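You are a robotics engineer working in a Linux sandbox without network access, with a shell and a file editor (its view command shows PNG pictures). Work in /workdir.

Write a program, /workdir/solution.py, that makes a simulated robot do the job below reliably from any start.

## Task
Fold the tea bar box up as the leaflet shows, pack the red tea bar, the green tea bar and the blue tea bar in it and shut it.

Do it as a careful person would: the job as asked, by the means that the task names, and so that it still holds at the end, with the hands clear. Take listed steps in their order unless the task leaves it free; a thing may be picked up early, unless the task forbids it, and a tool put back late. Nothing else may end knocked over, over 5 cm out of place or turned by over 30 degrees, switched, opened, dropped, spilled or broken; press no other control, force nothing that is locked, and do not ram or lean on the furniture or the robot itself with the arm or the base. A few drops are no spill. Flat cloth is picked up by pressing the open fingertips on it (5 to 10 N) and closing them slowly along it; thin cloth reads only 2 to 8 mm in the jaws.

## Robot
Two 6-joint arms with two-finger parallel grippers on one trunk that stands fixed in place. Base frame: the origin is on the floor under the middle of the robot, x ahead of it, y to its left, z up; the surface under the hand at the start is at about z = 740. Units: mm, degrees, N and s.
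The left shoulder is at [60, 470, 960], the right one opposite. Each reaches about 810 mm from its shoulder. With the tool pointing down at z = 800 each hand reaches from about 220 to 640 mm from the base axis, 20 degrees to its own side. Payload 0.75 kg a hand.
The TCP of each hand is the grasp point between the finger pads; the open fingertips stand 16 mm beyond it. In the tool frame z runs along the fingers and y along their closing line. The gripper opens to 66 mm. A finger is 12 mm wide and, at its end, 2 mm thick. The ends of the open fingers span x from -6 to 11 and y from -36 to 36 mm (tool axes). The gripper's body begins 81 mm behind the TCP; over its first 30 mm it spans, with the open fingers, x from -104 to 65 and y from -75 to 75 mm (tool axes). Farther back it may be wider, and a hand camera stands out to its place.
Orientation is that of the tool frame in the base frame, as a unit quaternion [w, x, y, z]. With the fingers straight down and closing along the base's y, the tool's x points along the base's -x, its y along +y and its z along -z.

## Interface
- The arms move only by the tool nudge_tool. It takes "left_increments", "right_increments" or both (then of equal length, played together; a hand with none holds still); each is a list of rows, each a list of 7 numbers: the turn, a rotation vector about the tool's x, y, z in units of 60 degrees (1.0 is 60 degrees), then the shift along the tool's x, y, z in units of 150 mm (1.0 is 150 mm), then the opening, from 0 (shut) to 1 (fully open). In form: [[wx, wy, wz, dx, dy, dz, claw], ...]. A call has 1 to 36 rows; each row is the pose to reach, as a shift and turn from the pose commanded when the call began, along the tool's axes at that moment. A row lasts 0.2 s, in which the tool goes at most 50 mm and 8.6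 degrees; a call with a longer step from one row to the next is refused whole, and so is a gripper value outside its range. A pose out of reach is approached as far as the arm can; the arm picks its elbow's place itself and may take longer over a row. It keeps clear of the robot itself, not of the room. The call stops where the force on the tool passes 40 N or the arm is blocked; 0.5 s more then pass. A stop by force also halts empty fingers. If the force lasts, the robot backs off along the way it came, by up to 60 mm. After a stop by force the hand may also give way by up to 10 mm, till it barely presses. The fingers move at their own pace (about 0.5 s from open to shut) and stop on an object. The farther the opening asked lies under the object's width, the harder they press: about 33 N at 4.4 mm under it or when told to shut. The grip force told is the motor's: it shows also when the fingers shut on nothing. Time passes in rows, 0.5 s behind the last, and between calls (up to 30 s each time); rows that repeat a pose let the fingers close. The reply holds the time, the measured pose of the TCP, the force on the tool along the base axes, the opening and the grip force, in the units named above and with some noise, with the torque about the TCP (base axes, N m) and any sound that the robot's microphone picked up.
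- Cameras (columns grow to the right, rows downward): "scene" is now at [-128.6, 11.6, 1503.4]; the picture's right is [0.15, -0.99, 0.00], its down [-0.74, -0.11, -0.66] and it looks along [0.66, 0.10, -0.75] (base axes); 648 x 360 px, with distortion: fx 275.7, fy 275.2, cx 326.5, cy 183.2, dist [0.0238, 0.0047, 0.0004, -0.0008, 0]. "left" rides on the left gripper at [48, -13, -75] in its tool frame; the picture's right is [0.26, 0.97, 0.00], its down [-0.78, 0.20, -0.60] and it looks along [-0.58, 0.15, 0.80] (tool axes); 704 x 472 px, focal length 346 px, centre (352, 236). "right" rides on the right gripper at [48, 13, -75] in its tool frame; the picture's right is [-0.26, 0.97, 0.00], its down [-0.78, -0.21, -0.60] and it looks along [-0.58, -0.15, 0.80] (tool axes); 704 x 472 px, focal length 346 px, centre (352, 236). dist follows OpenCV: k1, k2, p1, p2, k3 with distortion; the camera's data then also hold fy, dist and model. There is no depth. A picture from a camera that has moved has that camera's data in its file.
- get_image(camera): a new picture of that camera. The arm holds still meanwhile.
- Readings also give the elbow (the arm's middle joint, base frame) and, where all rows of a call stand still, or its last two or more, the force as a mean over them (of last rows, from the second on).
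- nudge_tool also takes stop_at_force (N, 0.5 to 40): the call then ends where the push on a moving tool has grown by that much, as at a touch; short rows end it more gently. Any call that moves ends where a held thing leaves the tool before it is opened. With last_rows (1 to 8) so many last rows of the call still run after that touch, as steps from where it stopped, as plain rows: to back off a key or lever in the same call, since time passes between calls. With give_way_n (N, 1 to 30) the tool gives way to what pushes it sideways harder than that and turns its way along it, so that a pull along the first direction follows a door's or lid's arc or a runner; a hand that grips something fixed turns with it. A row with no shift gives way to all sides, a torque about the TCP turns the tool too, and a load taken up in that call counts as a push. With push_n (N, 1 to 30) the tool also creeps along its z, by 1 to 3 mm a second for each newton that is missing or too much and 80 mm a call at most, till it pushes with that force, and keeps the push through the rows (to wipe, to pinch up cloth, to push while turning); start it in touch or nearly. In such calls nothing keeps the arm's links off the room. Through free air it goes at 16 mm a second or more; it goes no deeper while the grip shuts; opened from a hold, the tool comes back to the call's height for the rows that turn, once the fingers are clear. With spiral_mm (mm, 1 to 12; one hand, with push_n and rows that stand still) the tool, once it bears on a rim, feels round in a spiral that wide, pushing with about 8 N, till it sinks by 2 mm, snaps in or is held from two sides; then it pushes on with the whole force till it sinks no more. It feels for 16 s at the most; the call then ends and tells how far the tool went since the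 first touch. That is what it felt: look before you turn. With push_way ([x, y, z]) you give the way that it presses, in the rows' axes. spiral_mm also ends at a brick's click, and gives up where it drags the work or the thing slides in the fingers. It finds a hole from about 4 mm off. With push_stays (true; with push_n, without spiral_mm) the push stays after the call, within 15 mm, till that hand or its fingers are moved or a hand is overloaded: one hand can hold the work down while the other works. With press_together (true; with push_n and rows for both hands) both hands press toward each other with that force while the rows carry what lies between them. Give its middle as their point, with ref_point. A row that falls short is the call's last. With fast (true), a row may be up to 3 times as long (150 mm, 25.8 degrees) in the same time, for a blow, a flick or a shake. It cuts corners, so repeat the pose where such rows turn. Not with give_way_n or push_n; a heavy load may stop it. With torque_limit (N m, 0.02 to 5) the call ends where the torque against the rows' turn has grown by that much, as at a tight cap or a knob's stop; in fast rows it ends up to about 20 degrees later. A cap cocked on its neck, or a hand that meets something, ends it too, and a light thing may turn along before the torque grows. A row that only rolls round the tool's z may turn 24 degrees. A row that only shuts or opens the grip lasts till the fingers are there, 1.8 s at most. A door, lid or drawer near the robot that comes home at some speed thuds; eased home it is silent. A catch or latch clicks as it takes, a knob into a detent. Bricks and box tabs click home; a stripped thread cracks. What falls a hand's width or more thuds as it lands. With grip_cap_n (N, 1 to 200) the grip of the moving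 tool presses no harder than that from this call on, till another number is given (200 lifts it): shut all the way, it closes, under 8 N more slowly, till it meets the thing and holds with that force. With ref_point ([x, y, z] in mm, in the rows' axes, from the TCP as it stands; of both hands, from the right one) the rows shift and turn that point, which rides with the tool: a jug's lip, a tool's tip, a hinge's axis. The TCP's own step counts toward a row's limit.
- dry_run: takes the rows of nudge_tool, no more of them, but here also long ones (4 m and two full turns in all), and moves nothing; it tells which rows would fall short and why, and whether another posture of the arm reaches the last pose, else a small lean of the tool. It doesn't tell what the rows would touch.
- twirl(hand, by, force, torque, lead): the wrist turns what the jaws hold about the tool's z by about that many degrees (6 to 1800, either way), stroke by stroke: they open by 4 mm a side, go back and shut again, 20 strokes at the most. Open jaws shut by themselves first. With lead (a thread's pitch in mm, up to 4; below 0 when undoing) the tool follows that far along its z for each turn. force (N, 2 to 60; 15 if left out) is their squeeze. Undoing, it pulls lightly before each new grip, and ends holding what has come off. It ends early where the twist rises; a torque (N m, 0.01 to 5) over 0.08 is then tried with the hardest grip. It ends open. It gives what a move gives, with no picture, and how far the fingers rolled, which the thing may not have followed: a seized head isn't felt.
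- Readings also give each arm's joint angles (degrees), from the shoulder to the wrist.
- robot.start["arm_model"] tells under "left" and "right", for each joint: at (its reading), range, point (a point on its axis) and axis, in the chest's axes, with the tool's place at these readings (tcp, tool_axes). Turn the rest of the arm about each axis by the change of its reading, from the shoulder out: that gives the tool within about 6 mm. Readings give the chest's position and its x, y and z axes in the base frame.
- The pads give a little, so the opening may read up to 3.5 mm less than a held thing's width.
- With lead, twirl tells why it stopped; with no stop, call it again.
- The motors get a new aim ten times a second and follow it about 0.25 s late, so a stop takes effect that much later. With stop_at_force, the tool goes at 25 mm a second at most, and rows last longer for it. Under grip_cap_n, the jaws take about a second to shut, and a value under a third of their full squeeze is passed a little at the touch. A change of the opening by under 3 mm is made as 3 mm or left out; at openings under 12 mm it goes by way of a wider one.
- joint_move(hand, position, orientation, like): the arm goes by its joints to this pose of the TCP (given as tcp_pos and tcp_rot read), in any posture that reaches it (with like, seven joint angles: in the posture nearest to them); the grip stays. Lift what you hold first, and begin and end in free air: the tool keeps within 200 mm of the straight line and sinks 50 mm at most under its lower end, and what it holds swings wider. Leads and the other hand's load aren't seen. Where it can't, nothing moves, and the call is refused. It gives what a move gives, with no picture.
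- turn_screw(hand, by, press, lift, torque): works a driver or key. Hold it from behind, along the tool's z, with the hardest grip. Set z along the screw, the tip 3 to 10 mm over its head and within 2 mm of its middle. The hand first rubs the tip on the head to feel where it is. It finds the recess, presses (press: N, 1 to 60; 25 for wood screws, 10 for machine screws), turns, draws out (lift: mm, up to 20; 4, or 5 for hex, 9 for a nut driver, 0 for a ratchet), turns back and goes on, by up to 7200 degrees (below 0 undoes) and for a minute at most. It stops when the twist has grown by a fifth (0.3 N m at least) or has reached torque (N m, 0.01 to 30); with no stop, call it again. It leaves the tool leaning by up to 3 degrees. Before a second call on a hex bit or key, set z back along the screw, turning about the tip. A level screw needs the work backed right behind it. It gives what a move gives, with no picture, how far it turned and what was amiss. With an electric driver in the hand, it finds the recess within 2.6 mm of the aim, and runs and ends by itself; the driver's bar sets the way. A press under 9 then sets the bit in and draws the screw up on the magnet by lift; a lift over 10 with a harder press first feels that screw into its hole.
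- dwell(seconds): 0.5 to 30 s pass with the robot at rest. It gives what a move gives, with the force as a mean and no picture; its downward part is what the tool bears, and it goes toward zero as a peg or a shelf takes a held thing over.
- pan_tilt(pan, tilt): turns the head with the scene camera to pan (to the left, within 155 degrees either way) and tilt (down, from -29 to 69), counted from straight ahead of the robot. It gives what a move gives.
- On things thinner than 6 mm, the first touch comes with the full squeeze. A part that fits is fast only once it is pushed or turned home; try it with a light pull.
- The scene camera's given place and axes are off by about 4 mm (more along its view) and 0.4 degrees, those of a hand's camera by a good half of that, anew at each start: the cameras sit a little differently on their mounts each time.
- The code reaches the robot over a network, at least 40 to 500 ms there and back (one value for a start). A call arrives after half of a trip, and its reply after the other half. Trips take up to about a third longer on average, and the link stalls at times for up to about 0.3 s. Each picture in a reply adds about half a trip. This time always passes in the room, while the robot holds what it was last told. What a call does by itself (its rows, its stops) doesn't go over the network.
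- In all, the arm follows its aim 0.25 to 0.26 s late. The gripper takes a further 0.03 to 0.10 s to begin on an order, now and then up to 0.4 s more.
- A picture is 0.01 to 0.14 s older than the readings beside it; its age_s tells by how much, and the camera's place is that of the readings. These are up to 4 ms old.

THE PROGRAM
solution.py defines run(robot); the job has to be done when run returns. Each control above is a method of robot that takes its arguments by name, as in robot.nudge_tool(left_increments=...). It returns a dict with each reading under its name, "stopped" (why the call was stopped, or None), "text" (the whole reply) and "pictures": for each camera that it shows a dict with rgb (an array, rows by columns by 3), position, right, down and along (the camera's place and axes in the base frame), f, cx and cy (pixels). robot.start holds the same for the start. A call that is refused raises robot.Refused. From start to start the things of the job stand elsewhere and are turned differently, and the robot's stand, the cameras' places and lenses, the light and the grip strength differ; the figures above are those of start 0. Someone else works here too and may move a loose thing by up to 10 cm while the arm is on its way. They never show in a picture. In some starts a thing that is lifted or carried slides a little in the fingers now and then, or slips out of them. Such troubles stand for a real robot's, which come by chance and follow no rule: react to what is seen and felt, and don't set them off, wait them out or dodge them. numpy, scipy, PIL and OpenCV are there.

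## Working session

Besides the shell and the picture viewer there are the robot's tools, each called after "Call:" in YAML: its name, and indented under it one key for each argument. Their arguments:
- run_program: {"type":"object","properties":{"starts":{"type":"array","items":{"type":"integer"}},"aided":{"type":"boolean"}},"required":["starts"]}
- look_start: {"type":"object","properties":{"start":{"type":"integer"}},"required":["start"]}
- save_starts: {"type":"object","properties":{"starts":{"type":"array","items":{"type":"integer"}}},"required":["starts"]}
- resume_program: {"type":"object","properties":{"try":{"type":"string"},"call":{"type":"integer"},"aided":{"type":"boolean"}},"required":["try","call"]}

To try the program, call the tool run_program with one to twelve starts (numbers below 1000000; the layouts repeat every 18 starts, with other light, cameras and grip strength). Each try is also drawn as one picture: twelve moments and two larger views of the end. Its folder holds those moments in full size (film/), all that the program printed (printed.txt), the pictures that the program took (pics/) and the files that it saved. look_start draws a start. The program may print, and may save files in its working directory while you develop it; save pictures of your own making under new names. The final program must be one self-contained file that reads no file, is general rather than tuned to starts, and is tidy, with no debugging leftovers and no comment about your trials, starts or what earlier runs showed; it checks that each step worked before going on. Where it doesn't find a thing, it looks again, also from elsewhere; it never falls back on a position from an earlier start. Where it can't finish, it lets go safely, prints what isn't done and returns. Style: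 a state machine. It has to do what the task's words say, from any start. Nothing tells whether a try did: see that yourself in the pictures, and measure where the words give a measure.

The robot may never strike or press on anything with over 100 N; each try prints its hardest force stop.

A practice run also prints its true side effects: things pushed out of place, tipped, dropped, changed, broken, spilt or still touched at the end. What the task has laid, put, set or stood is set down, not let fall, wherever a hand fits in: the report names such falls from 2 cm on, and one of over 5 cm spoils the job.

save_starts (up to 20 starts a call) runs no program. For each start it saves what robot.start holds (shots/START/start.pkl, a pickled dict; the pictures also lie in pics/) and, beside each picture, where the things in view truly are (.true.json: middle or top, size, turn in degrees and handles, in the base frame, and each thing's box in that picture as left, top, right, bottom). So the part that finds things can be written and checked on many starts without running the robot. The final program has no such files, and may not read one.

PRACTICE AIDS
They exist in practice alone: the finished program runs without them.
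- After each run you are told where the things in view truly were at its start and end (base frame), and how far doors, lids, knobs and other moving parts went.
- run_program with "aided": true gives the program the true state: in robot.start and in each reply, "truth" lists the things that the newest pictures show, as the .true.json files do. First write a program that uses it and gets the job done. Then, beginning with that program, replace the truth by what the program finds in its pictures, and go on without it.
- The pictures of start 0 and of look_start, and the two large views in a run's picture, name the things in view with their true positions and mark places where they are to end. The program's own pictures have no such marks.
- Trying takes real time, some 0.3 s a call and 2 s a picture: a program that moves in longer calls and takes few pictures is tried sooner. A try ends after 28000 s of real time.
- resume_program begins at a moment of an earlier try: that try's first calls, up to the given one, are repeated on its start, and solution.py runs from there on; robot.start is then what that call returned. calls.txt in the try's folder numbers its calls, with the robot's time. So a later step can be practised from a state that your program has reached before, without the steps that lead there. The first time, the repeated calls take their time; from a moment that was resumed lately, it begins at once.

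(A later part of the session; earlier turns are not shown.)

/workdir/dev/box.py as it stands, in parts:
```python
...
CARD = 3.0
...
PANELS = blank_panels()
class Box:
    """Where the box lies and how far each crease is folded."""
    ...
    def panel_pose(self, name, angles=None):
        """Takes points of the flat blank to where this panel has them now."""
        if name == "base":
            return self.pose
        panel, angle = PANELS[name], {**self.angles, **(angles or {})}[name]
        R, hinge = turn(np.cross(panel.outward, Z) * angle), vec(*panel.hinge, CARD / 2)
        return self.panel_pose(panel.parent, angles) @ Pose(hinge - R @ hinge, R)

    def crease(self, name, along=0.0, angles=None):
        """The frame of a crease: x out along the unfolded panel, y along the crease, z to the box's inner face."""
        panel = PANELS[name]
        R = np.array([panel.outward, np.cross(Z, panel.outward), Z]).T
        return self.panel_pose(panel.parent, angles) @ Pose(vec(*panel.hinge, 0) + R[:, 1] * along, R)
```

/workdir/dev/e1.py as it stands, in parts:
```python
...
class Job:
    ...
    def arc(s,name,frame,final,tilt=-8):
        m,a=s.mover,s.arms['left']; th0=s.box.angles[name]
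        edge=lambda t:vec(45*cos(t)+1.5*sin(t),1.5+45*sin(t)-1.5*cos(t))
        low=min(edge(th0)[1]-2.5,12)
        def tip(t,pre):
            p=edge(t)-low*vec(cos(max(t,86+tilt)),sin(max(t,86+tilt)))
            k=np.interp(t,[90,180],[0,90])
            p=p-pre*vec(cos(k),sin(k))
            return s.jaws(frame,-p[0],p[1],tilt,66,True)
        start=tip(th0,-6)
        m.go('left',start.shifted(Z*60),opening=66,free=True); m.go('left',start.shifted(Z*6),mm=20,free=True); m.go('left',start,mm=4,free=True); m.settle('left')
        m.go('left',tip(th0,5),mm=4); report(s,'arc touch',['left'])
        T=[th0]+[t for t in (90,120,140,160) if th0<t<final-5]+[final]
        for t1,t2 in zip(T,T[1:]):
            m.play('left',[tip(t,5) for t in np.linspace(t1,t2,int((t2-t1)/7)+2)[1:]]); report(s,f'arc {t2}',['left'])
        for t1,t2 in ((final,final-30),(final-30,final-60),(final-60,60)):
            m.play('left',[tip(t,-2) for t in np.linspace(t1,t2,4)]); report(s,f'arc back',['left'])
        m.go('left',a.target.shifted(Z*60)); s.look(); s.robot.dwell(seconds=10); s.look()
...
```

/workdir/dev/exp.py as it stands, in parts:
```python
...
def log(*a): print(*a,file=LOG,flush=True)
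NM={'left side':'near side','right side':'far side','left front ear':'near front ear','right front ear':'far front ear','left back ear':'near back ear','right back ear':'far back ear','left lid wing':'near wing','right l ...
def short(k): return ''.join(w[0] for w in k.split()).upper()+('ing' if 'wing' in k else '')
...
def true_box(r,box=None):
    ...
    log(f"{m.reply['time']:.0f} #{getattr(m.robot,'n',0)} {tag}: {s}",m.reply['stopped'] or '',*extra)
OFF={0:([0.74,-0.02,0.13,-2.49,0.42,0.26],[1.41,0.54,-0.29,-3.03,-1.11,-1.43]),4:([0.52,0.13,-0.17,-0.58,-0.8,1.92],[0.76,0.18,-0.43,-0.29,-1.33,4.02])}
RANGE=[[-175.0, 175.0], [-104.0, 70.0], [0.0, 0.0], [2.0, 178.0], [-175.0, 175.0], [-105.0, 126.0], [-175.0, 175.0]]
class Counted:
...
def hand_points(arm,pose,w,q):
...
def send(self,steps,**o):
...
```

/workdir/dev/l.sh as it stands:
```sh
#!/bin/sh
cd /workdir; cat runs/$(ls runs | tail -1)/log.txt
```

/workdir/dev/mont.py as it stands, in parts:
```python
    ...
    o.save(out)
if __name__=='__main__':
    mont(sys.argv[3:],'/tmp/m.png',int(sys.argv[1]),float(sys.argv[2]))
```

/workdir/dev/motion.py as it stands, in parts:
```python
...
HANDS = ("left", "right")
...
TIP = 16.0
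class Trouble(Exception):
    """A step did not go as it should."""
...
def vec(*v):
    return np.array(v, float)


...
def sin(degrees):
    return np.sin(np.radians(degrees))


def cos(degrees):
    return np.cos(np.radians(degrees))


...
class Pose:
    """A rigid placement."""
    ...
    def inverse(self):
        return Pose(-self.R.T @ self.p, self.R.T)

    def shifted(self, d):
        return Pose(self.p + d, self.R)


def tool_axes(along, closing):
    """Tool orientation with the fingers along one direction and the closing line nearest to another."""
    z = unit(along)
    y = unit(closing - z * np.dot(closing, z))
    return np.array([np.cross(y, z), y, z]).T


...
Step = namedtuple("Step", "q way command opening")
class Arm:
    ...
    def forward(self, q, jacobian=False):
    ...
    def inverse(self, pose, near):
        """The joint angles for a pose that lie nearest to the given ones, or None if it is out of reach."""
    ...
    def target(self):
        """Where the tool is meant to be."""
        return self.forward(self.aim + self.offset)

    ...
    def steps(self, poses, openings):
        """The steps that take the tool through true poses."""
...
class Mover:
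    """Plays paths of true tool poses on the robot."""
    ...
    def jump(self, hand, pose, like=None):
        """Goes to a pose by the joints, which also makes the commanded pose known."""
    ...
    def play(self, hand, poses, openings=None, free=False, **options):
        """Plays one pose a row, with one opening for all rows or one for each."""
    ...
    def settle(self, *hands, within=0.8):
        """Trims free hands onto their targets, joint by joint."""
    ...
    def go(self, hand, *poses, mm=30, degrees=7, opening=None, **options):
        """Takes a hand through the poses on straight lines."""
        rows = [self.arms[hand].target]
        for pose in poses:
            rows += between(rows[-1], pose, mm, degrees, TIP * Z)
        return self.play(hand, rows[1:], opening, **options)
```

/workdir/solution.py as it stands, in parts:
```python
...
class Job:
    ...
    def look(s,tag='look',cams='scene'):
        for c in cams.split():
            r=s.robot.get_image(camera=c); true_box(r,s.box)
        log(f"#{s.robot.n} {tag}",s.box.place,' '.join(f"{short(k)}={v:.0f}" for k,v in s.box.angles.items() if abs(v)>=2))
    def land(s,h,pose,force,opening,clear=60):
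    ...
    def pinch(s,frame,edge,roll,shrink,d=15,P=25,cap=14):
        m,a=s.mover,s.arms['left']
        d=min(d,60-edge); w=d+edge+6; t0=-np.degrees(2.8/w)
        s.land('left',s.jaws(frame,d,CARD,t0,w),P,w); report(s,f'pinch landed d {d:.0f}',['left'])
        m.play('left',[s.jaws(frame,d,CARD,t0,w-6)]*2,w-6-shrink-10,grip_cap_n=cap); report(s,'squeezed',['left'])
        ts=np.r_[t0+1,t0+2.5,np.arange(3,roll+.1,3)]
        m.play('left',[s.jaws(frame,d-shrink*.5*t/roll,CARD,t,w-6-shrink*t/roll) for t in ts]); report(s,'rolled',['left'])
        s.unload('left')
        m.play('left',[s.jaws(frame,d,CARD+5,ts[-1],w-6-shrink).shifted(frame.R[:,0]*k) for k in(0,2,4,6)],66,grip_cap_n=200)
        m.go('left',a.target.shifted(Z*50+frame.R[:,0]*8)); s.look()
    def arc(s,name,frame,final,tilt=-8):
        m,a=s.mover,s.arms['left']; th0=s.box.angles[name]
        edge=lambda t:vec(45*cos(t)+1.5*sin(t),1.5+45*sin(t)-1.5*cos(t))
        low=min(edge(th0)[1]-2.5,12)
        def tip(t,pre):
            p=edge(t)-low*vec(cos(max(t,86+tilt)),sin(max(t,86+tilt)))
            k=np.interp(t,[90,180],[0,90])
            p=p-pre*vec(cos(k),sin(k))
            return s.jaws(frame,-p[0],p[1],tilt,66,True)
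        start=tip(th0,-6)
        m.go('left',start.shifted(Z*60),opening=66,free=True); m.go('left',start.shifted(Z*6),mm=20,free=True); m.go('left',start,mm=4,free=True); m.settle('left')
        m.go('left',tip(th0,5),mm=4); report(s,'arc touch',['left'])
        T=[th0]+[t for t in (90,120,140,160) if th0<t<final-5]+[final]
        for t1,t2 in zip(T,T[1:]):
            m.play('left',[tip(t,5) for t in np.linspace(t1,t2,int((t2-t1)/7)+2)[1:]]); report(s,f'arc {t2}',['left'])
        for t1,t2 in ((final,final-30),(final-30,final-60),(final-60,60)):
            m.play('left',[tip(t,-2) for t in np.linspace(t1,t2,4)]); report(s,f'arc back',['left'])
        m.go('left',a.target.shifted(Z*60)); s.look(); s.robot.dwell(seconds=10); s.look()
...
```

```bash
cd /workdir; cat > dev/e2.py <<'E'


PARK={'left':Pose([280,380,1000],tool_axes(-Z,-X)),'right':Pose([300,-300,980],tool_axes(-Z,X))}
def fingertip(frame,point,along,closing,across=0.0,corner=2.5):
    R=tool_axes(along,closing); return frame@Pose(np.array(point,float)-R@vec(corner,across,TIP),R)
def leaning(a,toward=-90): return vec(-sin(a)*cos(toward),-sin(a)*sin(toward),-cos(a))
def kept(a): return max(0,.57*(a-11.4))
def jaws(frame,closing,out,z,tilt,w,outer=False,along=0):
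    """tool over a crease frame; one fingertip at (out, z); tilt>0 leans the hand to the inside"""
    sg=1 if (-frame.R[:,0])@closing>0 else -1
    return fingertip(frame,[out,along,z],[sin(tilt),0,-cos(tilt)],-sg*X,-sg*w/2 if outer else sg*w/2)
class Job:
    def __init__(s,robot,n=0):
        s.robot=Counted(robot); s.mover=Mover(s.robot); s.arms=s.mover.arms
        for h,o in zip(HANDS,OFF[n]): s.arms[h].offset=np.array(o)
        s.box=true_box(robot.start)
    def look(s,tag='look',cams='scene'):
        for c in cams.split():
            r=s.robot.get_image(camera=c); true_box(r,s.box)
        log(f"#{s.robot.n} {tag}",s.box.place,' '.join(f"{short(k)}={v:.0f}" for k,v in s.box.angles.items() if abs(v)>=2))
    def land(s,h,pose,force,opening,clear=60,within=99):
        m,a=s.mover,s.arms[h]
        m.go(h,pose.shifted(Z*clear),opening=opening,free=True,grip_cap_n=200)
        aim=pose
        for attempt in range(3):
            m.go(h,aim.shifted(Z*5),mm=20,free=True); m.settle(h)
            m.go(h,aim.shifted(-Z*3),mm=3)
            if within<99: report(s,'touch',[h])
            a.push=-Z*force*.8; m.go(h,aim,mm=3)
            for k in range(3):
                d=force-a.force[2]
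                if abs(d)<3: break
                a.push=a.push-Z*d*.8; m.go(h,aim)
            e=(a.pose@(TIP*Z)-pose@(TIP*Z))*[1,1,0]
            if within<99: report(s,'pressed',[h])
            if abs(e@pose.R[:,1])<within or attempt==2: return e
            s.unload(h); aim=aim.shifted(-e)
    def unload(s,h):
        a=s.arms[h]; a.push=np.zeros(3); s.mover.go(h,a.target.shifted(Z*1.5))
    def lift(s,h,up=70):
        s.unload(h); s.mover.go(h,s.arms[h].target.shifted(Z*up))
    def drag(s,goal):
        m=s.mover
        f={'left':lambda b:fingertip(b.pose,[20,183,CARD],-Z,-X),'right':lambda b:fingertip(b.pose,[0,-95,CARD],leaning(32),X,corner=-3.5)}
        for h in HANDS: m.jump(h,f[h](s.box).shifted(Z*80)); s.land(h,f[h](s.box),8,0)
        a=s.box.place; n=int(np.hypot(*(goal-a)[:2])/12)+4
        m.send({h:s.arms[h].steps([f[h](Box(*(a+(goal-a)*t))) for t in np.arange(1,n+1)/n],[0]*n) for h in HANDS}); report(s,'dragged',HANDS)
        for h in HANDS: s.lift(h)
        s.box.place=goal; s.look()
    def hold(s,h,point,along,closing,force=20):
        a=s.arms[h]; R=tool_axes(along,closing)
        pose=fingertip(s.box.pose,[*point,CARD],along,closing,corner=-3.5 if R[2,0]>0 else 8.5)
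        if a.push.any(): s.lift(h,80)
        s.over(h,pose,80); s.land(h,pose,force,0,80); report(s,'hold',[h])
    def over(s,h,pose,up=70):
        a=s.arms[h]; p=pose.shifted(Z*up); q=a.inverse(p,a.aim)
        if q is None or abs(q-a.aim).max()>45 or not hasattr(a,'known'): s.mover.jump(h,p); a.known=1
    def pinch(s,name,along,closing,edge,roll=33,shrink=6,d=15,P=25,cap=14):
        m,a=s.mover,s.arms['left']; frame=s.box.crease(name,along)
        w=d+edge+6; t0=-np.degrees(2.8/w)
        at=lambda d,t,w,z=CARD:jaws(frame,closing,-d,z,t,w+2*np.clip(t/3,0,2))
        s.over('left',at(d,t0,w)); s.land('left',at(d,t0,w),P,w,70,1.5)
        m.play('left',[at(d,t0,w-6)]*2,w-6-shrink-10,grip_cap_n=cap); report(s,'squeezed',['left'])
        ts=np.r_[t0+1,t0+2.5,np.arange(3,roll+.1,3)]
        m.play('left',[at(d-shrink*.5*t/roll,t,w-6-shrink*t/roll) for t in ts]); report(s,'rolled',['left'])
        s.unload('left')
        m.play('left',[at(d,ts[-1],w-6-shrink,CARD+5).shifted(frame.R[:,0]*k) for k in(0,2,4,6)],66,grip_cap_n=200)
        m.go('left',a.target.shifted(Z*50+frame.R[:,0]*8)); s.box.angles[name]=18; s.look()
    def arc(s,name,along,closing,length,final,tilt=-8):
        m,a=s.mover,s.arms['left']; th0=s.box.angles[name]; frame=s.box.crease(name,along)
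        edge=lambda t:vec(length*cos(t)+1.5*sin(t),1.5+length*sin(t)-1.5*cos(t))
        low=min(edge(th0)[1]-2.5,12)
        def tip(t,pre):
            p=edge(t)-low*vec(cos(max(t,86+tilt)),sin(max(t,86+tilt)))
            k=np.interp(t,[90,180],[0,90])
            return jaws(frame,closing,*(p-pre*vec(cos(k),sin(k))),tilt,66,True)
        start=tip(th0,-6); s.over('left',start)
        m.go('left',start.shifted(Z*60),opening=66,free=True); m.go('left',start.shifted(Z*6),mm=20,free=True); m.go('left',start,mm=4,free=True); m.settle('left')
        m.go('left',tip(th0,3),mm=4)
        T=[th0]+[t for t in (90,140) if th0<t<final-5]+[final]
        for t1,t2 in zip(T,T[1:]):
            m.play('left',[tip(t,4) for t in np.linspace(t1,t2,int((t2-t1)/7)+2)[1:]]); report(s,f'arc {t2}',['left'])
        m.play('left',[tip(t,-2) for t in np.linspace(final,kept(final)-8,8)])
        m.go('left',a.target.shifted(Z*60)); s.box.angles[name]=kept(final); s.look()
    def ear(s,name,closing,final=160,r=36,z=20):
        m,a=s.mover,s.arms['left']; side=PANELS[name].parent; al=s.box.angles[side]
        frame=s.box.crease(side); v=np.sign(frame.R[:,1]@s.box.pose.R@PANELS[name].outward)
        def at(b,w,clear=0):
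            lean=np.interp(b,[110,150],[al,86]); h=43.5
            top=1.5+h*sin(lean)+r*sin(b)*cos(lean); up=top-z
            inward=-h*cos(lean)+r*sin(b)*sin(lean)+(-1.5-clear)*cos(b)
            inward-=np.interp(b,[70,110],[2+.5*up,.07*up])
            return jaws(frame,closing,-inward,z,0,w,along=v*(68.2+r*cos(b)+(1.5+clear)*sin(b)+6+.43*up)),inward
        b0=s.box.angles[name]; start=at(b0,0,8)[0]; s.over('left',start)
        m.go('left',start.shifted(Z*50),opening=0,free=True); m.go('left',start,mm=15,free=True); m.settle('left')
        for B in (np.linspace(b0,75,8),np.linspace(85,125,5),np.linspace(130,final,5)):
            W=[0 if b<60 else min(66,at(b,0)[1]+np.interp(b,[100,140,final],[24,8,1.5])) for b in B]
            m.play('left',[at(b,w)[0] for b,w in zip(B,W)],W); report(s,f'ear {B[-1]} w {W[-1]:.1f}',['left'])
        m.play('left',[a.target]*2); report(s,'ear squeezed',['left'])
        B=np.linspace(final,70,8); W=[min(66,at(b,0,3)[1]+np.interp(b,[100,final],[28,14])) for b in B]
        m.play('left',[at(b,w,3)[0] for b,w in zip(B,W)],W)
        m.go('left',a.target.shifted(Z*70)); s.box.angles[name]=kept(final); s.look()
    def sides(s):
        for side,al,cl,hp in(('far side',35,X,(-45,-55)),('near side',-35,-X,(10,-55))):
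            s.hold('right',hp,leaning(36),X)
            for k in range(3):
                if s.box.angles[side]>8: break
                s.pinch(side,al,cl,45)
            s.arc(side,al,cl,45,140)
    def ears(s):
        for name,cl,hp in(('near front ear',X,(55,-150)),('far front ear',X,(-55,-150)),('far back ear',-X,(0,-30)),('near back ear',-X,None)):
            if hp:
                s.mover.go('left',Pose(s.box.pose@vec(0,100,150),s.arms['left'].target.R))
                s.hold('right',hp,leaning(38),X)
            s.ear(name,cl)
    def free(s):
        for h in HANDS:
            if s.arms[h].push.any(): s.lift(h,90)
        s.look('free')
E
cat > dev/r.py <<'E'
def run(robot):
    s=Job(robot); m=s.mover
    s.look(); s.drag(vec(372,198,-4)); s.sides(); s.free(); s.ears(); s.free()
E
cat > dev/b.sh <<'E'
#!/bin/sh
cd /workdir; cat dev/motion.py dev/box.py dev/exp.py dev/e2.py dev/r.py > solution.py; python3 -m py_compile solution.py
E
cat > dev/fake.py <<'E'
"""offline: perfect tracking, reports reach and clearances per reported stage"""
import pickle,sys,os
os.chdir('/tmp')
exec(open('/workdir/solution.py').read())
import matplotlib.path as _mp
def panel_points(box,st=6):
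    out=[]
    for k,p in PANELS.items():
        o=np.array(p.outline); g=np.stack(np.meshgrid(np.arange(o[:,0].min(),o[:,0].max()+1,st),np.arange(o[:,1].min(),o[:,1].max()+1,st)),-1).reshape(-1,2)
        g=g[[cv2.pointPolygonTest(o.astype('f4'),(float(a),float(b)),False)>=0 for a,b in g]]
        e=np.concatenate([np.linspace(a,b,int(np.linalg.norm(a-b)/st)+2) for a,b in zip(o,np.roll(o,1,0))]); g=np.r_[g,e]
        out.append(box.panel_pose(k)@np.c_[g,np.full(len(g),1.5)])
    return np.concatenate(out)
W={}
JOB=[None]
def measure(self,cur,moving):
    P={h:hand_points(a,a.forward(cur[h].q+a.offset),cur[h].opening,cur[h].q+a.offset) for h,a in self.arms.items()}
    d=cKDTree(P['left'][0]).query(P['right'][0],distance_upper_bound=99)[0].min()
    B=np.concatenate([P[h][0][P[h][1]:] for h in moving])
    bp=panel_points(JOB[0].box); bp=bp[bp[:,2]>748]
    v=dict(hands=min(d,99),table=B[:,2].min()-740,platform=np.hypot(np.maximum(B[:,0]-165,0),np.maximum(B[:,2]-850,0)).min(),
           box=cKDTree(bp).query(B,distance_upper_bound=99)[0].min() if len(bp) else 99,
           wrist=min(abs(cur[h].q[4]) for h in moving),elbow=min(cur[h].q[2] for h in moving),roll=min(175-abs(cur[h].q[5]) for h in moving))
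    for k in v: W[k]=min(W.get(k,99),v[k])
def fsend(self,steps,**o):
    n=max(map(len,steps.values()))
    for k in sorted({*range(0,n,2),n-1}):
        measure(self,{h:steps[h][min(k,len(steps[h])-1)] if h in steps else Step(a.aim,0,0,a.opening) for h,a in self.arms.items()},steps)
    for h in steps:
        a=self.arms[h]; a.aim,a.way,a.command,a.opening=steps[h][-1]; a.q=a.aim.copy(); a.force=-a.push; a.width=a.opening
def fjump(self,h,pose,like=None):
    a=self.arms[h]; q=a.inverse(pose,vec(45,40,60,0,70,0) if like is None else like)
    if q is None: raise Trouble(f'jump {h} {pose.p}')
    q0=a.q
    for t in np.linspace(0,1,8): measure(self,{g:Step(q0+(q-q0)*t if g==h else b.aim,0,0,b.opening) for g,b in self.arms.items()},[h])
    a.aim=q-a.offset; a.q=a.aim.copy()
Mover.send=fsend; Mover.jump=fjump
LIM=dict(hands=22,table=22,platform=25,box=12,wrist=15,elbow=25,roll=10)
def report(job,tag,hands=(),pic=None):
    bad={k:round(v) for k,v in W.items() if v<LIM[k]}
    if bad or '-v' in sys.argv: print(tag,bad or {k:round(v) for k,v in W.items()})
    W.clear()
def flook(s,tag='look',cams=''):
    report(s,tag); print('  --',s.box.place,' '.join(f"{short(k)}={v:.0f}" for k,v in s.box.angles.items() if abs(v)>=2))
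Job.look=flook
_init=Job.__init__
def finit(s,robot,n=0):
    _init(s,robot,n); JOB[0]=s; s.box=Box(400,58,-9)
Job.__init__=finit
class R:
    start=pickle.load(open('/workdir/shots/0/start.pkl','rb')); Refused=Exception
    def __getattr__(s,k): return lambda **a:s.start
if __name__=='__main__': run(R())
E
sed -i '/matplotlib/d' dev/fake.py; dev/b.sh; time python3 dev/fake.py
```

```text
  -- [400.  58.  -9.] 
  -- [372. 198.  -4.] 
rolled {'hands': 14}
look {'hands': 14}
  -- [372. 198.  -4.] FS=18
  -- [372. 198.  -4.] FS=73
touch {'hands': 16, 'platform': 24}
pressed {'platform': 24}
squeezed {'platform': 24}
  -- [372. 198.  -4.] NS=18 FS=73
arc 90 {'platform': 17}
  -- [372. 198.  -4.] NS=73 FS=73
  -- [372. 198.  -4.] NS=73 FS=73
ear 75.0 w 27.9 {'platform': 3}
look {'platform': 22}
  -- [372. 198.  -4.] NS=73 NFE=85 FS=73
  -- [372. 198.  -4.] NS=73 NFE=85 FS=73 FFE=85Traceback (most recent call last):
  File "/workdir/dev/fake.py", line 52, in <module>
    if __name__=='__main__': run(R())
                             ~~~^^^^^
  File "<string>", line 564, in run
  File "<string>", line 556, in ears
  File "<string>", line 496, in hold
  File "<string>", line 468, in land
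  File "<string>", line 307, in go
  File "<string>", line 279, in play
  File "<string>", line 190, in steps
Trouble: the right hand can't reach [369. 161. 782.]

real	0m5.856s
user	0m5.888s
sys	0m0.064s
```

```bash
cd /workdir; python3 - <<'E'
s=open('dev/e2.py').read()
s=s.replace("""            return jaws(frame,closing,-inward,z,0,w,along=""","""            tilt=np.interp(b,[0,90],[16,0]); inward-=up*np.tan(np.radians(tilt))
            return jaws(frame,closing,-inward,z,tilt,w,along=""")
s=s.replace("('far back ear',-X,(0,-30))","('far back ear',-X,(0,-52))").replace("X,(-45,-55)),('near side',-35,-X,(10,-55))","X,(-50,-58)),('near side',-42,-X,(10,-58))").replace("('far side',35,","('far side',42,")
open('dev/e2.py','w').write(s)
E
sed -i 's/vec(372,198,-4)/vec(378,190,-4)/' dev/r.py; dev/b.sh; python3 dev/fake.py
```

```text
  -- [400.  58.  -9.] 
  -- [378. 190.  -4.] 
  -- [378. 190.  -4.] FS=18
  -- [378. 190.  -4.] FS=73
  -- [378. 190.  -4.] NS=18 FS=73
arc 90 {'platform': 24}
  -- [378. 190.  -4.] NS=73 FS=73
  -- [378. 190.  -4.] NS=73 FS=73
  -- [378. 190.  -4.] NS=73 NFE=85 FS=73
  -- [378. 190.  -4.] NS=73 NFE=85 FS=73 FFE=85
  -- [378. 190.  -4.] NS=73 NFE=85 FS=73 FFE=85 FBE=85
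  -- [378. 190.  -4.] NS=73 NFE=85 NBE=85 FS=73 FFE=85 FBE=85
  -- [378. 190.  -4.] NS=73 NFE=85 NBE=85 FS=73 FFE=85 FBE=85
```

```bash
cd /workdir; sed -i 's/vec(378,190,-4)/vec(372,202,-4)/' dev/r.py; dev/b.sh
```

```text
(no output)
```

Call:
run_program:
  starts: [0]
  aided: true

```text
start 0: the program crashed; ended at 207 s after 148 calls; force stops 0; side effects: gs flat box inner is still touched; picture: runs/024_start0/film.png
truly, at the start (base frame, mm): tea bar box middle [400.0, 58.0, 741.0], turned -9.0 degrees; tea bar middle [568.0, -317.0, 749.0], turned 29.0 degrees; tea bar box inside top [400.0, 60.0, 743.0], turned -9.0 degrees; tea bar middle [413.0, -242.0, 749.0], turned 169.0 degrees; tea bar middle [632.0, -202.0, 749.0], turned -165.0 degrees; tea bar box inner wall middle [378.0, -86.0, 741.0], turned to 0.0 degrees (shut 90.0, open 0.0); tea bar box wall top middle [382.0, -61.0, 741.0], turned to -0.0 degrees (shut 90.0, open 0.0); tea bar box left side middle [292.0, 74.0, 741.0], turned to 0.0 degrees (shut 90.0, open 0.0); tea bar box front wall middle [386.0, -35.0, 741.0], turned to -0.0 degrees (shut 90.0, open 0.0); tea bar box right front ear middle [493.0, -54.0, 741.0], turned to -0.0 degrees (shut 90.0, open 0.0); tea bar box left back ear middle [306.0, 167.0, 741.0], turned to 0.0 degrees (shut 90.0, open 0.0); tea bar box left front ear middle [278.0, -21.0, 741.0], turned to -0.0 degrees (shut 90.0, open 0.0); tea bar box back wall middle [414.0, 151.0, 741.0], turned to -0.0 degrees (shut 90.0, open 0.0); tea bar box left lid wing middle [330.0, 257.0, 741.0], turned to 0.0 degrees (shut 90.0, open 0.0); tea bar box lid middle [428.0, 239.0, 741.0], turned to -0.0 degrees (shut 90.0, open 0.0); tea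 bar box right side middle [508.0, 42.0, 741.0], turned to 0.0 degrees (shut 90.0, open 0.0)
truly, at the end (base frame, mm): tea bar box middle [381.0, 183.0, 742.0], turned -5.0 degrees; tea bar middle [568.0, -317.0, 749.0], turned 29.0 degrees; tea bar box inside top [381.0, 185.0, 743.0], turned -5.0 degrees; tea bar middle [413.0, -242.0, 749.0], turned 169.0 degrees; tea bar middle [632.0, -202.0, 749.0], turned -165.0 degrees; tea bar box right front ear middle [482.0, 78.0, 745.0], turned to 0.0 degrees (shut 90.0, open 0.0); tea bar box inner wall middle [370.0, 38.0, 741.0], turned to 0.1 degrees (shut 90.0, open 0.0); tea bar box wall top middle [372.0, 63.0, 741.0], turned to -0.1 degrees (shut 90.0, open 0.0); tea bar box front wall middle [374.0, 89.0, 742.0], turned to -0.0 degrees (shut 90.0, open 0.0); tea bar box left front ear middle [309.0, 118.0, 772.0], turned to 86.2 degrees (shut 90.0, open 0.0); tea bar box right side middle [490.0, 174.0, 745.0], turned to 9.7 degrees (shut 90.0, open 0.0); tea bar box left side middle [288.0, 190.0, 763.0], turned to 70.6 degrees (shut 90.0, open 0.0); tea bar box right back ear middle [497.0, 268.0, 745.0], turned to 0.0 degrees (shut 90.0, open 0.0); tea bar box back wall middle [389.0, 277.0, 742.0], turned to 0.0 degrees (shut 90.0, open 0.0); tea bar box left back ear middle [295.0, 284.0, 763.0], turned to -0.9 degrees (shut 90.0, open 0.0); tea bar box right lid wing middle [495.0, 361.0, 742.0], turned to 0.0 degrees (shut 90.0, open 0.0)
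truly, parts that move: tea bar box inner wall turns from 90 (shut) to 0 (open) degrees: 0 at the start, 0 to 0.3 on the way, 0.1 at the end; tea bar box wall top turns from 90 (shut) to 0 (open) degrees: -0 at the start, -0.1 to 0.1 on the way, -0.1 at the end; tea bar box left side turns from 90 (shut) to 0 (open) degrees: 0 at the start, 0 to 139.4 on the way, 70.6 at the end; tea bar box front wall turns from 90 (shut) to 0 (open) degrees: -0 at the start, -0.2 to -0 on the way, -0 at the end; tea bar box right front ear turns from 90 (shut) to 0 (open) degrees: -0 at the start, -0 to -0 on the way, 0 at the end; tea bar box left back ear turns from 90 (shut) to 0 (open) degrees: 0 at the start, -7.8 to 0 on the way, -0.9 at the end; tea bar box left front ear turns from 90 (shut) to 0 (open) degrees: -0 at the start, -7.8 to 155.9 on the way, 86.2 at the end; tea bar box back wall turns from 90 (shut) to 0 (open) degrees: -0 at the start, -0 to -0 on the way, 0 at the end
Traceback (most recent call last):
  File "solution.py", line 565, in run
    s.look(); s.drag(vec(372,202,-4)); s.sides(); s.free(); s.ears(); s.free()
                                                            ~~~~~~^^
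  File "solution.py", line 558, in ears
    s.ear(name,cl)
    ~~~~~^^^^^^^^^
  File "solution.py", line 541, in ear
    m.play('left',[at(b,w)[0] for b,w in zip(B,W)],W); report(s,f'ear {B[-1]} w {W[-1]:.1f}',['left'])
    ~~~~~~^^^^^^^^^^^^^^^^^^^^^^^^^^^^^^^^^^^^^^^^^^^
  File "solution.py", line 279, in play
    stop = self.send({hand: arm.steps(poses, openings)}, **options)
  File "solution.py", line 441, in send
    return _send(self,steps,**o)
  File "solution.py", line 264, in send
    self.note(self.robot.nudge_tool(**rows, **options))
              ~~~~~~~~~~~~~~~~~~~~~^^^^^^^^^^^^^^^^^^^
  File "solution.py", line 411, in f
    s.n+=1; return getattr(s.r,k)(**a)
                   ~~~~~~~~~~~~~~^^^^^
Refused: -0.4261719771142608 is not a number from 0 to 1
```

```bash
cd /workdir; dev/l.sh
```

```text
#1 look [400.2  58.   -8.7] 
27 #19 dragged:  | box [-34.8 120.1   2. ] yaw 7 | l tip [-42.4 317.3   2.5] e [ 2.6 -7.3 -0.5] F [ 3.6 -4.2 10.9] w 0.0 | r tip [-28.8  37.8   3.1] e [13.3 -8.5 -1.8] F [-0.6 -6.1  9.1] w 0.0 
#24 look [381.1 185.5  -2.8] 
46 #36 hold:  | box [-0.1  0.5  1. ] yaw -0 | r tip [-48.7 -53.6   3.2] e [ 1.3  1.6 -1.9] F [-0.4 -0.9 20.3] w 0.0 
56 #42 touch:  | box [-0.1  0.5  1. ] yaw -0 | l tip [105.9  39.1   1.9] e [ 1.4 -0.4  3.3] F [-1.4  2.6  4.5] w 66.1 
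59 #44 pressed:  | box [-0.1  0.5  1. ] yaw -0 | l tip [105.9  39.2   1.7] e [ 1.4 -0.3  0.1] F [ 3.6 -0.9 22.7] w 65.7 
60 #45 squeezed:  | box [-0.1  0.5  1. ] yaw -0 | l tip [101.2  39.4   1.7] e [-0.2 -0.1 -0. ] F [ 2.3 -1.7 24.4] w 56.6 
64 #46 rolled: FS=8 | box [-0.1  0.5  1. ] yaw -0 | l tip [92.3 39.  14.7] e [-6.5 -0.5 -4.1] F [-8.4  3.8 29.8] w 42.9 
#50 look [381.4 186.2  -2.8] FS=8
82 #60 arc 90: FS=10 | box [-0.4 -0.2  1. ] yaw -0 | l tip [52.  38.2 48.5] e [ 0.7 -1.3  1.3] F [ 3.  -0.7 -0.3] w 66.1 
85 #61 arc 140: FS=10 | box [-0.4 -0.2  1. ] yaw -0 | l tip [22.8 37.7 31.2] e [ 2.1 -1.8  0.6] F [0.7 0.3 2. ] w 66.1 
#64 look [381.2 186.4  -2.4] FS=10
103 #75 hold: FS=10 | box [-1.1 -1.4  1. ] yaw -1 | r tip [ 10.  -54.1   3.1] e [ 0.  1. -2.] F [ 0.5  2.5 20.1] w 0.0 
114 #83 touch: FS=10 | box [-1.1 -1.4  1. ] yaw -1 | l tip [-104.3   43.9    1.5] e [ 0.2 -0.6  2.9] F [-4.7  4.9 17.7] w 65.4 
116 #84 pressed: FS=10 | box [-1.1 -1.4  1. ] yaw -1 | l tip [-104.3   44.     1.4] e [ 0.2 -0.5 -0.2] F [-3.1  1.6 26.4] w 65.7 
117 #85 squeezed: FS=10 | box [-1.1 -1.4  1. ] yaw -1 | l tip [-102.5   43.9    1.3] e [-1.1 -0.6 -0.4] F [-2.1  1.7 23.3] w 61.9 
120 #86 rolled: NS=43 FS=10 | box [-1.1 -1.4  1. ] yaw -1 | l tip [-100.9   44.3   17.7] e [-2.1 -0.2 -1.1] F [-4.9 -1.1 21. ] w 49.4 
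#90 look [380.6 184.4  -2.9] NS=18 FS=10
138 #99 arc 90: NS=85 FS=10 | box [ 0.4 -0.4  1. ] yaw -0 | l tip [-58.5  45.   35.6] e [-7.1  0.5 -4. ] F [-6.3  1.7 -0.1] w 66.1 
141 #100 arc 140: NS=139 NFE=-8 NBE=-8 FS=10 | box [ 0.4 -0.4  1. ] yaw -0 | l tip [-32.   44.7  26.3] e [-5.5  0.2  0.5] F [-8.8  4.8 11.6] w 66.1 
#103 look [381.4 184.4  -3.5] NS=72 FS=10
#106 free [380.6 183.6  -3.6] NS=72 FS=10
161 #116 hold: NS=72 FS=10 | box [-0.6  0.4  2. ] yaw -0 | r tip [  54.9 -146.5    2.9] e [-0.1  0.7 -2.2] F [ 0.4  2.4 20.3] w 0.0 
172 #123 ear 75.0 w 24.8: NS=89 NFE=36 FS=10 | box [-0.6  0.4  2. ] yaw -0 | l tip [ -97.2 -105.3   22.4] e [ 0.9 -3.4  1.9] F [ 1.1 -3.   0.3] w 24.7 
174 #124 ear 125.0 w 31.8: NS=86 NFE=112 FS=10 | box [-0.6  0.4  2. ] yaw -0 | l tip [-84.9 -71.2  21.6] e [-0.3 -0.9  1.6] F [ 0.9 -2.8 -0.6] w 31.5 
177 #125 ear 160.0 w 10.4: NS=87 NFE=156 FS=10 | box [1.4 0.5 2. ] yaw -0 | l tip [-84.8 -57.9  22. ] e [-1.9 -3.4  2. ] F [ 0.7 -3.8 -0.1] w 10.6 
178 #126 ear squeezed: NS=87 NFE=156 FS=10 | box [1.4 0.5 2. ] yaw -0 | l tip [-84.8 -57.7  22. ] e [-2.  -3.2  2. ] F [ 0.8 -3.5  0. ] w 10.6 
#129 look [382.2 184.4  -4.4] NS=71 NFE=86 FS=10
198 #140 hold: NS=71 NFE=86 | box [-1.1 -1.5  2. ] yaw -1 | r tip [ -53.  -147.7    3.4] e [ 2.  -0.5 -1.7] F [ 1.2  6.8 20.6] w 0.0 
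```

```bash
cd /workdir; sed -n 30,42p runs/024_start0/calls.txt | cut -c1-150; cat > dev/r.py <<'E'
def run(robot):
    s=Job(robot); m=s.mover; a=s.arms['left']; s.look()
    for name,al,cl in(('far side',42,X),('near side',-42,-X)):
        frame=s.box.crease(name,al); inv=frame.inverse()
        def tips(tag):
            sg=1 if (-frame.R[:,0])@cl>0 else -1
            P=[inv@(a.pose@vec(2.5,k*a.width/2,TIP)) for k in(sg,-sg)]; d=inv.R@a.pose.R[:,2]
            np.set_printoptions(precision=2)
            log(tag,'inner',P[0],'outer',P[1],'tilt %.2f side %.2f'%tuple(np.degrees(d[:2])),'F',inv.R@a.force,'M',inv.R@np.array(m.reply['left_moment']),a.width)
        for t in(-7,-2.5,2):
            p=jaws(frame,cl,-15,3,t,66) if t>-2.5 else jaws(frame,cl,51,0,t,66,True)
            s.over('left',p); s.land('left',p,12,66,15); tips(f't {t} 12N')
            a.push=a.push-Z*12; m.go('left',p); tips(f't {t} 25N')
            s.lift('left',10)
        p=jaws(frame,cl,52,0.3,-7,66,True); m.go('left',p,mm=3); m.settle('left',within=.4); tips('free')
        for x in(47,44,41,38): m.go('left',jaws(frame,cl,x,0.3,-7,66,True),mm=2); tips(f'x {x}')
        m.go('left',p); m.go('left',p.shifted(Z*80)); s.look()
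E
dev/b.sh
```

```text
30 39.1 s nudge_tool
31 40.1 s nudge_tool
32 41.6 s nudge_tool
33 42.9 s nudge_tool
34 44.2 s nudge_tool
35 45.4 s nudge_tool
36 46.5 s nudge_tool
37 49.5 s joint_move
38 51.0 s nudge_tool
39 52.7 s nudge_tool
40 53.6 s nudge_tool
41 54.6 s nudge_tool
42 56.2 s nudge_tool
```

Call:
resume_program:
  try: "024_start0"
  call: 36
  aided: true

```text
start 0: the program ran to its end; ended at 150 s after 89 calls; force stops 0; side effects: gs flat box is still touched; picture: runs/025_start0/film.png
truly, at the start (base frame, mm): tea bar box middle [400.0, 58.0, 741.0], turned -9.0 degrees; tea bar middle [568.0, -317.0, 749.0], turned 29.0 degrees; tea bar box inside top [400.0, 60.0, 743.0], turned -9.0 degrees; tea bar middle [413.0, -242.0, 749.0], turned 169.0 degrees; tea bar middle [632.0, -202.0, 749.0], turned -165.0 degrees; tea bar box inner wall middle [378.0, -86.0, 741.0], turned to 0.0 degrees (shut 90.0, open 0.0); tea bar box wall top middle [382.0, -61.0, 741.0], turned to -0.0 degrees (shut 90.0, open 0.0); tea bar box left side middle [292.0, 74.0, 741.0], turned to 0.0 degrees (shut 90.0, open 0.0); tea bar box front wall middle [386.0, -35.0, 741.0], turned to -0.0 degrees (shut 90.0, open 0.0); tea bar box right front ear middle [493.0, -54.0, 741.0], turned to -0.0 degrees (shut 90.0, open 0.0); tea bar box left back ear middle [306.0, 167.0, 741.0], turned to 0.0 degrees (shut 90.0, open 0.0); tea bar box left front ear middle [278.0, -21.0, 741.0], turned to -0.0 degrees (shut 90.0, open 0.0); tea bar box back wall middle [414.0, 151.0, 741.0], turned to -0.0 degrees (shut 90.0, open 0.0); tea bar box left lid wing middle [330.0, 257.0, 741.0], turned to 0.0 degrees (shut 90.0, open 0.0); tea bar box lid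 middle [428.0, 239.0, 741.0], turned to -0.0 degrees (shut 90.0, open 0.0); tea bar box right side middle [508.0, 42.0, 741.0], turned to 0.0 degrees (shut 90.0, open 0.0)
truly, at the end (base frame, mm): tea bar box middle [381.0, 187.0, 741.0], turned -2.0 degrees; tea bar middle [568.0, -317.0, 749.0], turned 29.0 degrees; tea bar box inside top [381.0, 188.0, 743.0], turned -2.0 degrees; tea bar middle [413.0, -242.0, 749.0], turned 169.0 degrees; tea bar middle [632.0, -202.0, 749.0], turned -165.0 degrees; tea bar box front wall middle [377.0, 93.0, 741.0], turned to 0.0 degrees (shut 90.0, open 0.0); tea bar box left front ear middle [268.0, 94.0, 742.0], turned to 0.0 degrees (shut 90.0, open 0.0); tea bar box wall top middle [376.0, 67.0, 742.0], turned to 0.1 degrees (shut 90.0, open 0.0); tea bar box left side middle [272.0, 191.0, 742.0], turned to 0.0 degrees (shut 90.0, open 0.0); tea bar box inner wall middle [375.0, 41.0, 742.0], turned to -0.0 degrees (shut 90.0, open 0.0); tea bar box left back ear middle [275.0, 284.0, 742.0], turned to 0.0 degrees (shut 90.0, open 0.0); tea bar box back wall middle [384.0, 281.0, 742.0], turned to 0.0 degrees (shut 90.0, open 0.0); tea bar box right front ear middle [486.0, 86.0, 742.0], turned to 0.0 degrees (shut 90.0, open 0.0); tea bar box right side middle [490.0, 183.0, 742.0], turned to 1.2 degrees (shut 90.0, open 0.0); tea bar box left lid wing middle [289.0, 376.0, 742.0], turned to 0.1 degrees (shut 90.0, open 0.0); tea bar box lid middle [388.0, 370.0, 742.0], turned to -0.0 degrees (shut 90.0, open 0.0)
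truly, parts that move: tea bar box inner wall turns from 90 (shut) to 0 (open) degrees: 0 at the start, 0 to 0 on the way, -0 at the end; tea bar box wall top turns from 90 (shut) to 0 (open) degrees: -0 at the start, -0 to 0.1 on the way, 0.1 at the end; tea bar box left side turns from 90 (shut) to 0 (open) degrees: 0 at the start, 0 to 0 on the way, 0 at the end; tea bar box front wall turns from 90 (shut) to 0 (open) degrees: -0 at the start, -0 to -0 on the way, 0 at the end; tea bar box right front ear turns from 90 (shut) to 0 (open) degrees: -0 at the start, -0 to -0 on the way, 0 at the end; tea bar box left back ear turns from 90 (shut) to 0 (open) degrees: 0 at the start, 0 to 0 on the way, 0 at the end; tea bar box left front ear turns from 90 (shut) to 0 (open) degrees: -0 at the start, -0 to -0 on the way, 0 at the end; tea bar box back wall turns from 90 (shut) to 0 (open) degrees: -0 at the start, -0 to -0 on the way, 0 at the end
```

```bash
cd /workdir; dev/l.sh
```

```text
#1 look [381.3 186.2  -2.8] 
t -7 12N inner [-14.18   0.03   8.3 ] outer [50.71  0.01  0.09] tilt -7.19 side 0.19 F [-2.08 -0.5  12.3 ] M [-0.03 -0.36  0.01] 65.4
t -7 25N inner [-14.15   0.11   7.94] outer [50.76  0.05 -0.05] tilt -7.00 side 0.29 F [-2.14  0.7  18.7 ] M [ 0.01 -0.63  0.02] 65.4
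t -2.5 12N inner [-14.83  -0.1    3.  ] outer [50.81 -0.26  0.05] tilt -2.57 side -0.03 F [-0.84  0.86 11.2 ] M [ 0.01  0.09 -0.01] 65.7
t -2.5 25N inner [-14.99  -0.07   2.95] outer [50.34 -0.12  0.05] tilt -2.55 side -0.05 F [ 2.34 -2.89 19.3 ] M [-0.07  0.59 -0.05] 65.4
t 2 12N inner [-12.04  -1.39   2.97] outer [53.31 -1.09  5.52] tilt 2.23 side -0.21 F [ 1.48 -1.63 12.5 ] M [-0.04  0.35  0.06] 65.4
t 2 25N inner [-12.18  -1.43   2.99] outer [53.18 -1.14  5.34] tilt 2.06 side -0.11 F [ 3.77 -1.32 21.3 ] M [-0.02  0.6   0.04] 65.4
free inner [-15.29  -0.01   8.91] outer [50.27  0.02  0.48] tilt -7.30 side 0.14 F [ 2.34 -0.69 -0.9 ] M [ 0.   -0.04 -0.02] 66.1
x 47 inner [-18.59  -0.71   8.5 ] outer [47.01 -0.68  0.45] tilt -6.98 side 0.03 F [ 2.75 -1.07 -0.8 ] M [ 0.06  0.01 -0.05] 66.1
x 44 inner [-21.91  -1.39   8.57] outer [43.69 -1.28  0.44] tilt -7.04 side -0.00 F [ 2.87 -1.46 -1.2 ] M [ 0.02  0.02 -0.03] 66.1
x 41 inner [-22.93  -1.43   8.44] outer [42.74 -1.38  0.87] tilt -6.56 side -0.20 F [ 5.18 -1.45 -1.9 ] M [-0.01  0.03 -0.06] 66.1
x 38 inner [-24.26   0.09   8.6 ] outer [41.45  0.17  1.41] tilt -6.23 side -0.14 F [ 7.53 -0.34 -2.  ] M [ 0.03 -0.03  0.02] 66.1
#44 look [380.6  186.8   -2.09] 
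t -7 12N inner [-12.86  -0.96   2.95] outer [52.81 -1.34 -4.57] tilt -6.52 side -0.27 F [-1.6   0.04 10.  ] M [ 0.1   0.36 -0.06] 66.1
t -7 25N inner [-12.98  -0.99   2.77] outer [52.68 -1.32 -4.76] tilt -6.53 side -0.22 F [-0.2   0.09 19.1 ] M [ 0.14  0.67 -0.01] 66.1
t -2.5 12N inner [-17.37   1.7    3.  ] outer [48.65  1.46 -0.24] tilt -2.81 side 0.39 F [-1.26  1.56 10.4 ] M [ 0.05  0.4  -0.08] 66.1
t -2.5 25N inner [-17.42   1.81   2.96] outer [48.58  1.1  -0.51] tilt -3.00 side 0.19 F [ 1.84  1.77 18.3 ] M [0.03 0.63 0.02] 66.1
t 2 12N inner [-15.9    0.63   3.21] outer [49.77  0.19  5.43] tilt 1.94 side 0.04 F [ 0.95 -1.47 13.  ] M [-0.04  0.38  0.05] 65.7
t 2 25N inner [-15.94   0.67   3.24] outer [50.13  0.15  5.4 ] tilt 1.87 side -0.05 F [-0.59 -0.42 18.2 ] M [-0.01  0.67  0.04] 66.1
free inner [-13.5   -0.21   8.32] outer [52.12 -0.3   0.31] tilt -6.94 side -0.09 F [-0.05  1.3  -0.7 ] M [ 0.08  0.03 -0.01] 66.1
x 47 inner [-17.41  -0.86   8.28] outer [48.21 -1.    0.32] tilt -6.90 side -0.36 F [ 0.67 -1.88 -1.1 ] M [0.01 0.02 0.02] 66.1
x 44 inner [-18.07  -0.27   7.23] outer [47.57 -0.69 -0.52] tilt -6.72 side -0.51 F [ 3.95 -1.26  2.5 ] M [ 0.   -0.05  0.03] 66.1
x 41 inner [-18.03  -0.02   6.81] outer [47.65 -0.67 -0.62] tilt -6.44 side -0.70 F [ 4.33 -0.64 -0.5 ] M [0.02 0.01 0.  ] 66.1
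x 38 inner [-18.15   0.43   6.48] outer [47.55 -0.67 -0.64] tilt -6.18 side -0.86 F [ 8.18 -2.    3.5 ] M [ 0.02 -0.16  0.03] 66.1
#89 look [380.6  186.8   -2.09] 
```

```bash
cd /workdir; python3 - <<'E'
s=open('dev/exp.py').read()
s=s.replace("0:([0.74,","0:([0.29,")
open('dev/exp.py','w').write(s)
s=open('dev/e2.py').read()
s=s.replace("def pinch(s,name,along,closing,edge,roll=33,shrink=6,d=15,P=25,cap=14):","def pinch(s,name,along,closing,edge,roll=33,shrink=6,P=25,cap=14):")
s=s.replace("w=d+edge+6; t0=","w=66; d=w-edge-5; t0=")
s=s.replace("ts=np.r_[t0+1,t0+2.5,np.arange(3,roll+.1,3)]","ts=np.r_[t0+1.5,np.linspace(2,roll,7)]")
s=s.replace("at(d,t0,w-6)]*2","at(d,t0,w-5)]*2")
s=s.replace("            if within<99: report(s,'touch',[h])\n","")
s=s.replace("m.go('left',tip(th0,3),mm=4)","m.go('left',tip(th0,5),mm=4)")
s=s.replace("""            for k in range(3):
                if s.box.angles[side]>8: break""","""            for k in range(4):
                if s.box.angles[side]>13: break""")
s=s.replace("    def free(s):","""    def on_chain(s,A,r,off=0):
        return s.box.crease('front wall').inverse()@(s.box.panel_pose('inner wall',dict(zip(CHAIN,A)))@vec(0,-123.4-r,-off))
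    def chain_path(s,keys,step=8):
        K=np.array(keys,float); phi=K.sum(1); P=np.linspace(phi[0],phi[-1],int(abs(phi[-1]-phi[0])/step)+2)
        return [vec(*(np.interp(p,phi,K[:,j]) for j in range(3))) for p in P]
    def front_up(s,closing=Y,tilt=-32):
        m,a=s.mover,s.arms['right']; frame=s.box.crease('front wall'); A0=vec(*(s.box.angles[k] for k in CHAIN))
        low=min(s.on_chain(A0,42)[2]-2,10)
        def tip(A,pre):
            phi=A.sum(); e=s.on_chain(A,42)[[0,2]]; k=max(phi,86+tilt); n=np.interp(phi,[0,50,90],[0,0,0])
            p=e-low*vec(cos(k),sin(k))-pre*vec(cos(max(phi-90,0)),sin(max(phi-90,0)))
            return jaws(frame,closing,*p,tilt,width(A),True)
        width=lambda A:np.interp(A.sum(),[60,130],[66,30])
        start=tip(A0,-6); s.over('right',start)
        m.go('right',start.shifted(Z*60),opening=66,free=True); m.go('right',start.shifted(Z*6),mm=20,free=True); m.go('right',start,mm=4,free=True); m.settle('right')
        m.go('right',tip(A0,6),mm=4); report(s,'front touch',HANDS)
        keys=[A0,(22,16,15),(45,27,24),(62,40,37),(74,48,46)]
        for k in range(4):
            P=s.chain_path(keys[k:k+2])[1:]; m.play('right',[tip(A,np.interp(A.sum(),[20,60],[6,3])) for A in P],[width(A) for A in P]); report(s,f'front {keys[k+1]}',HANDS)
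        P=s.chain_path([(28,16,15),(45,27,24),(62,40,37),(74,48,46)],15)[::-1]
        m.play('right',[tip(A,-3) for A in P]); m.go('right',a.target.shifted(Z*60+frame.R[:,0]*30))
        s.box.angles.update(zip(CHAIN,map(kept,keys[-1]))); s.look()
    def slide(s,h,goal):
        m,a=s.mover,s.arms[h]; m.go(h,a.target.shifted(np.r_[goal-s.box.place[:2],0]),mm=12); s.box.place[:2]=goal; report(s,'slid',[h]); s.look()
    def roll(s,closing=Y,r=30):
        m,a=s.mover,s.arms['right']; frame=s.box.crease('front wall'); A0=vec(*(s.box.angles[k] for k in CHAIN))
        def at(A,off):
            phi=A.sum(); p=s.on_chain(A,r,off)[[0,2]]+vec(np.interp(phi,[150,190],[3,0]),0); tilt=np.interp(phi,[110,200],[-30,0])
            w=min(66,np.interp(phi,[150,195,220,262,270],[30,14,3,1,-2])+1.5-p[0]) if phi>150 else 45
            return jaws(frame,closing,*p,tilt,max(w,9)),w
        start=at(A0,16)[0]; s.over('right',start)
        m.go('right',start.shifted(Z*50),opening=45,free=True,grip_cap_n=200); m.go('right',start,mm=15,free=True); m.settle('right')
        keys=[A0,(62,42,40),(78,50,48),(86,56,55),(90,65,65),(90,78,78),(90,90,90)]
        for k in range(6):
            P=[at(A,np.interp(A.sum(),[A0.sum(),A0.sum()+30],[8,-1])) for A in s.chain_path(keys[k:k+2],6)[1:]]
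            m.play('right',[p for p,w in P],[w for p,w in P]); report(s,f'roll {keys[k+1]} w {P[-1][1]:.0f}',HANDS)
        m.play('right',[a.target]*3,0); report(s,'squeezed',HANDS); s.look()
    def front(s):
        m=s.mover; m.jump('right',PARK['right'])
        for k in range(4):
            if sum(s.box.angles[c] for c in CHAIN)>9: break
            s.pinch('inner wall',0,Y,42,36); 
        s.hold('left',*LHOLD,25); s.front_up(); s.slide('left',vec(378,60))
CHAIN=('front wall','wall top','inner wall')
LHOLD=((-30,15),leaning(30,120),-X)
if 1:
  class Job(Job):
    def free(s):""")
s=s.replace("""CHAIN=('front wall','wall top','inner wall')
LHOLD=((-30,15),leaning(30,120),-X)
if 1:
  class Job(Job):
""","").replace("class Job:","CHAIN=('front wall','wall top','inner wall')\nLHOLD=((-30,15),leaning(30,120),-X)\nclass Job:")
s=s.replace("s.box.angles[name]=18; s.look()","s.box.angles[name]=18 if name!='inner wall' else 11; s.look()")
open('dev/e2.py','w').write(s)
E
cat > dev/r.py <<'E'
def run(robot):
    s=Job(robot); m=s.mover
    s.look(); s.drag(vec(372,202,-4)); s.sides(); s.free(); s.ears(); s.free(); s.front(); s.roll()
E
dev/b.sh; python3 dev/fake.py | tail -22
```

```text
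  -- [400.  58.  -9.] 
  -- [372. 202.  -4.] 
  -- [372. 202.  -4.] FS=18
  -- [372. 202.  -4.] FS=73
  -- [372. 202.  -4.] NS=18 FS=73
arc 90 {'platform': 18}
  -- [372. 202.  -4.] NS=73 FS=73
  -- [372. 202.  -4.] NS=73 FS=73
  -- [372. 202.  -4.] NS=73 NFE=85 FS=73
  -- [372. 202.  -4.] NS=73 NFE=85 FS=73 FFE=85
  -- [372. 202.  -4.] NS=73 NFE=85 FS=73 FFE=85 FBE=85
  -- [372. 202.  -4.] NS=73 NFE=85 NBE=85 FS=73 FFE=85 FBE=85
  -- [372. 202.  -4.] NS=73 NFE=85 NBE=85 FS=73 FFE=85 FBE=85
  -- [372. 202.  -4.] IW=11 NS=73 NFE=85 NBE=85 FS=73 FFE=85 FBE=85
hold {'wrist': 15}Traceback (most recent call last):
  File "/workdir/dev/fake.py", line 52, in <module>
    if __name__=='__main__': run(R())
                             ~~~^^^^^
  File "<string>", line 609, in run
  File "<string>", line 602, in front
  File "<string>", line 578, in front_up
  File "<string>", line 279, in play
  File "<string>", line 190, in steps
Trouble: the right hand can't reach [371. 153. 826.]
```

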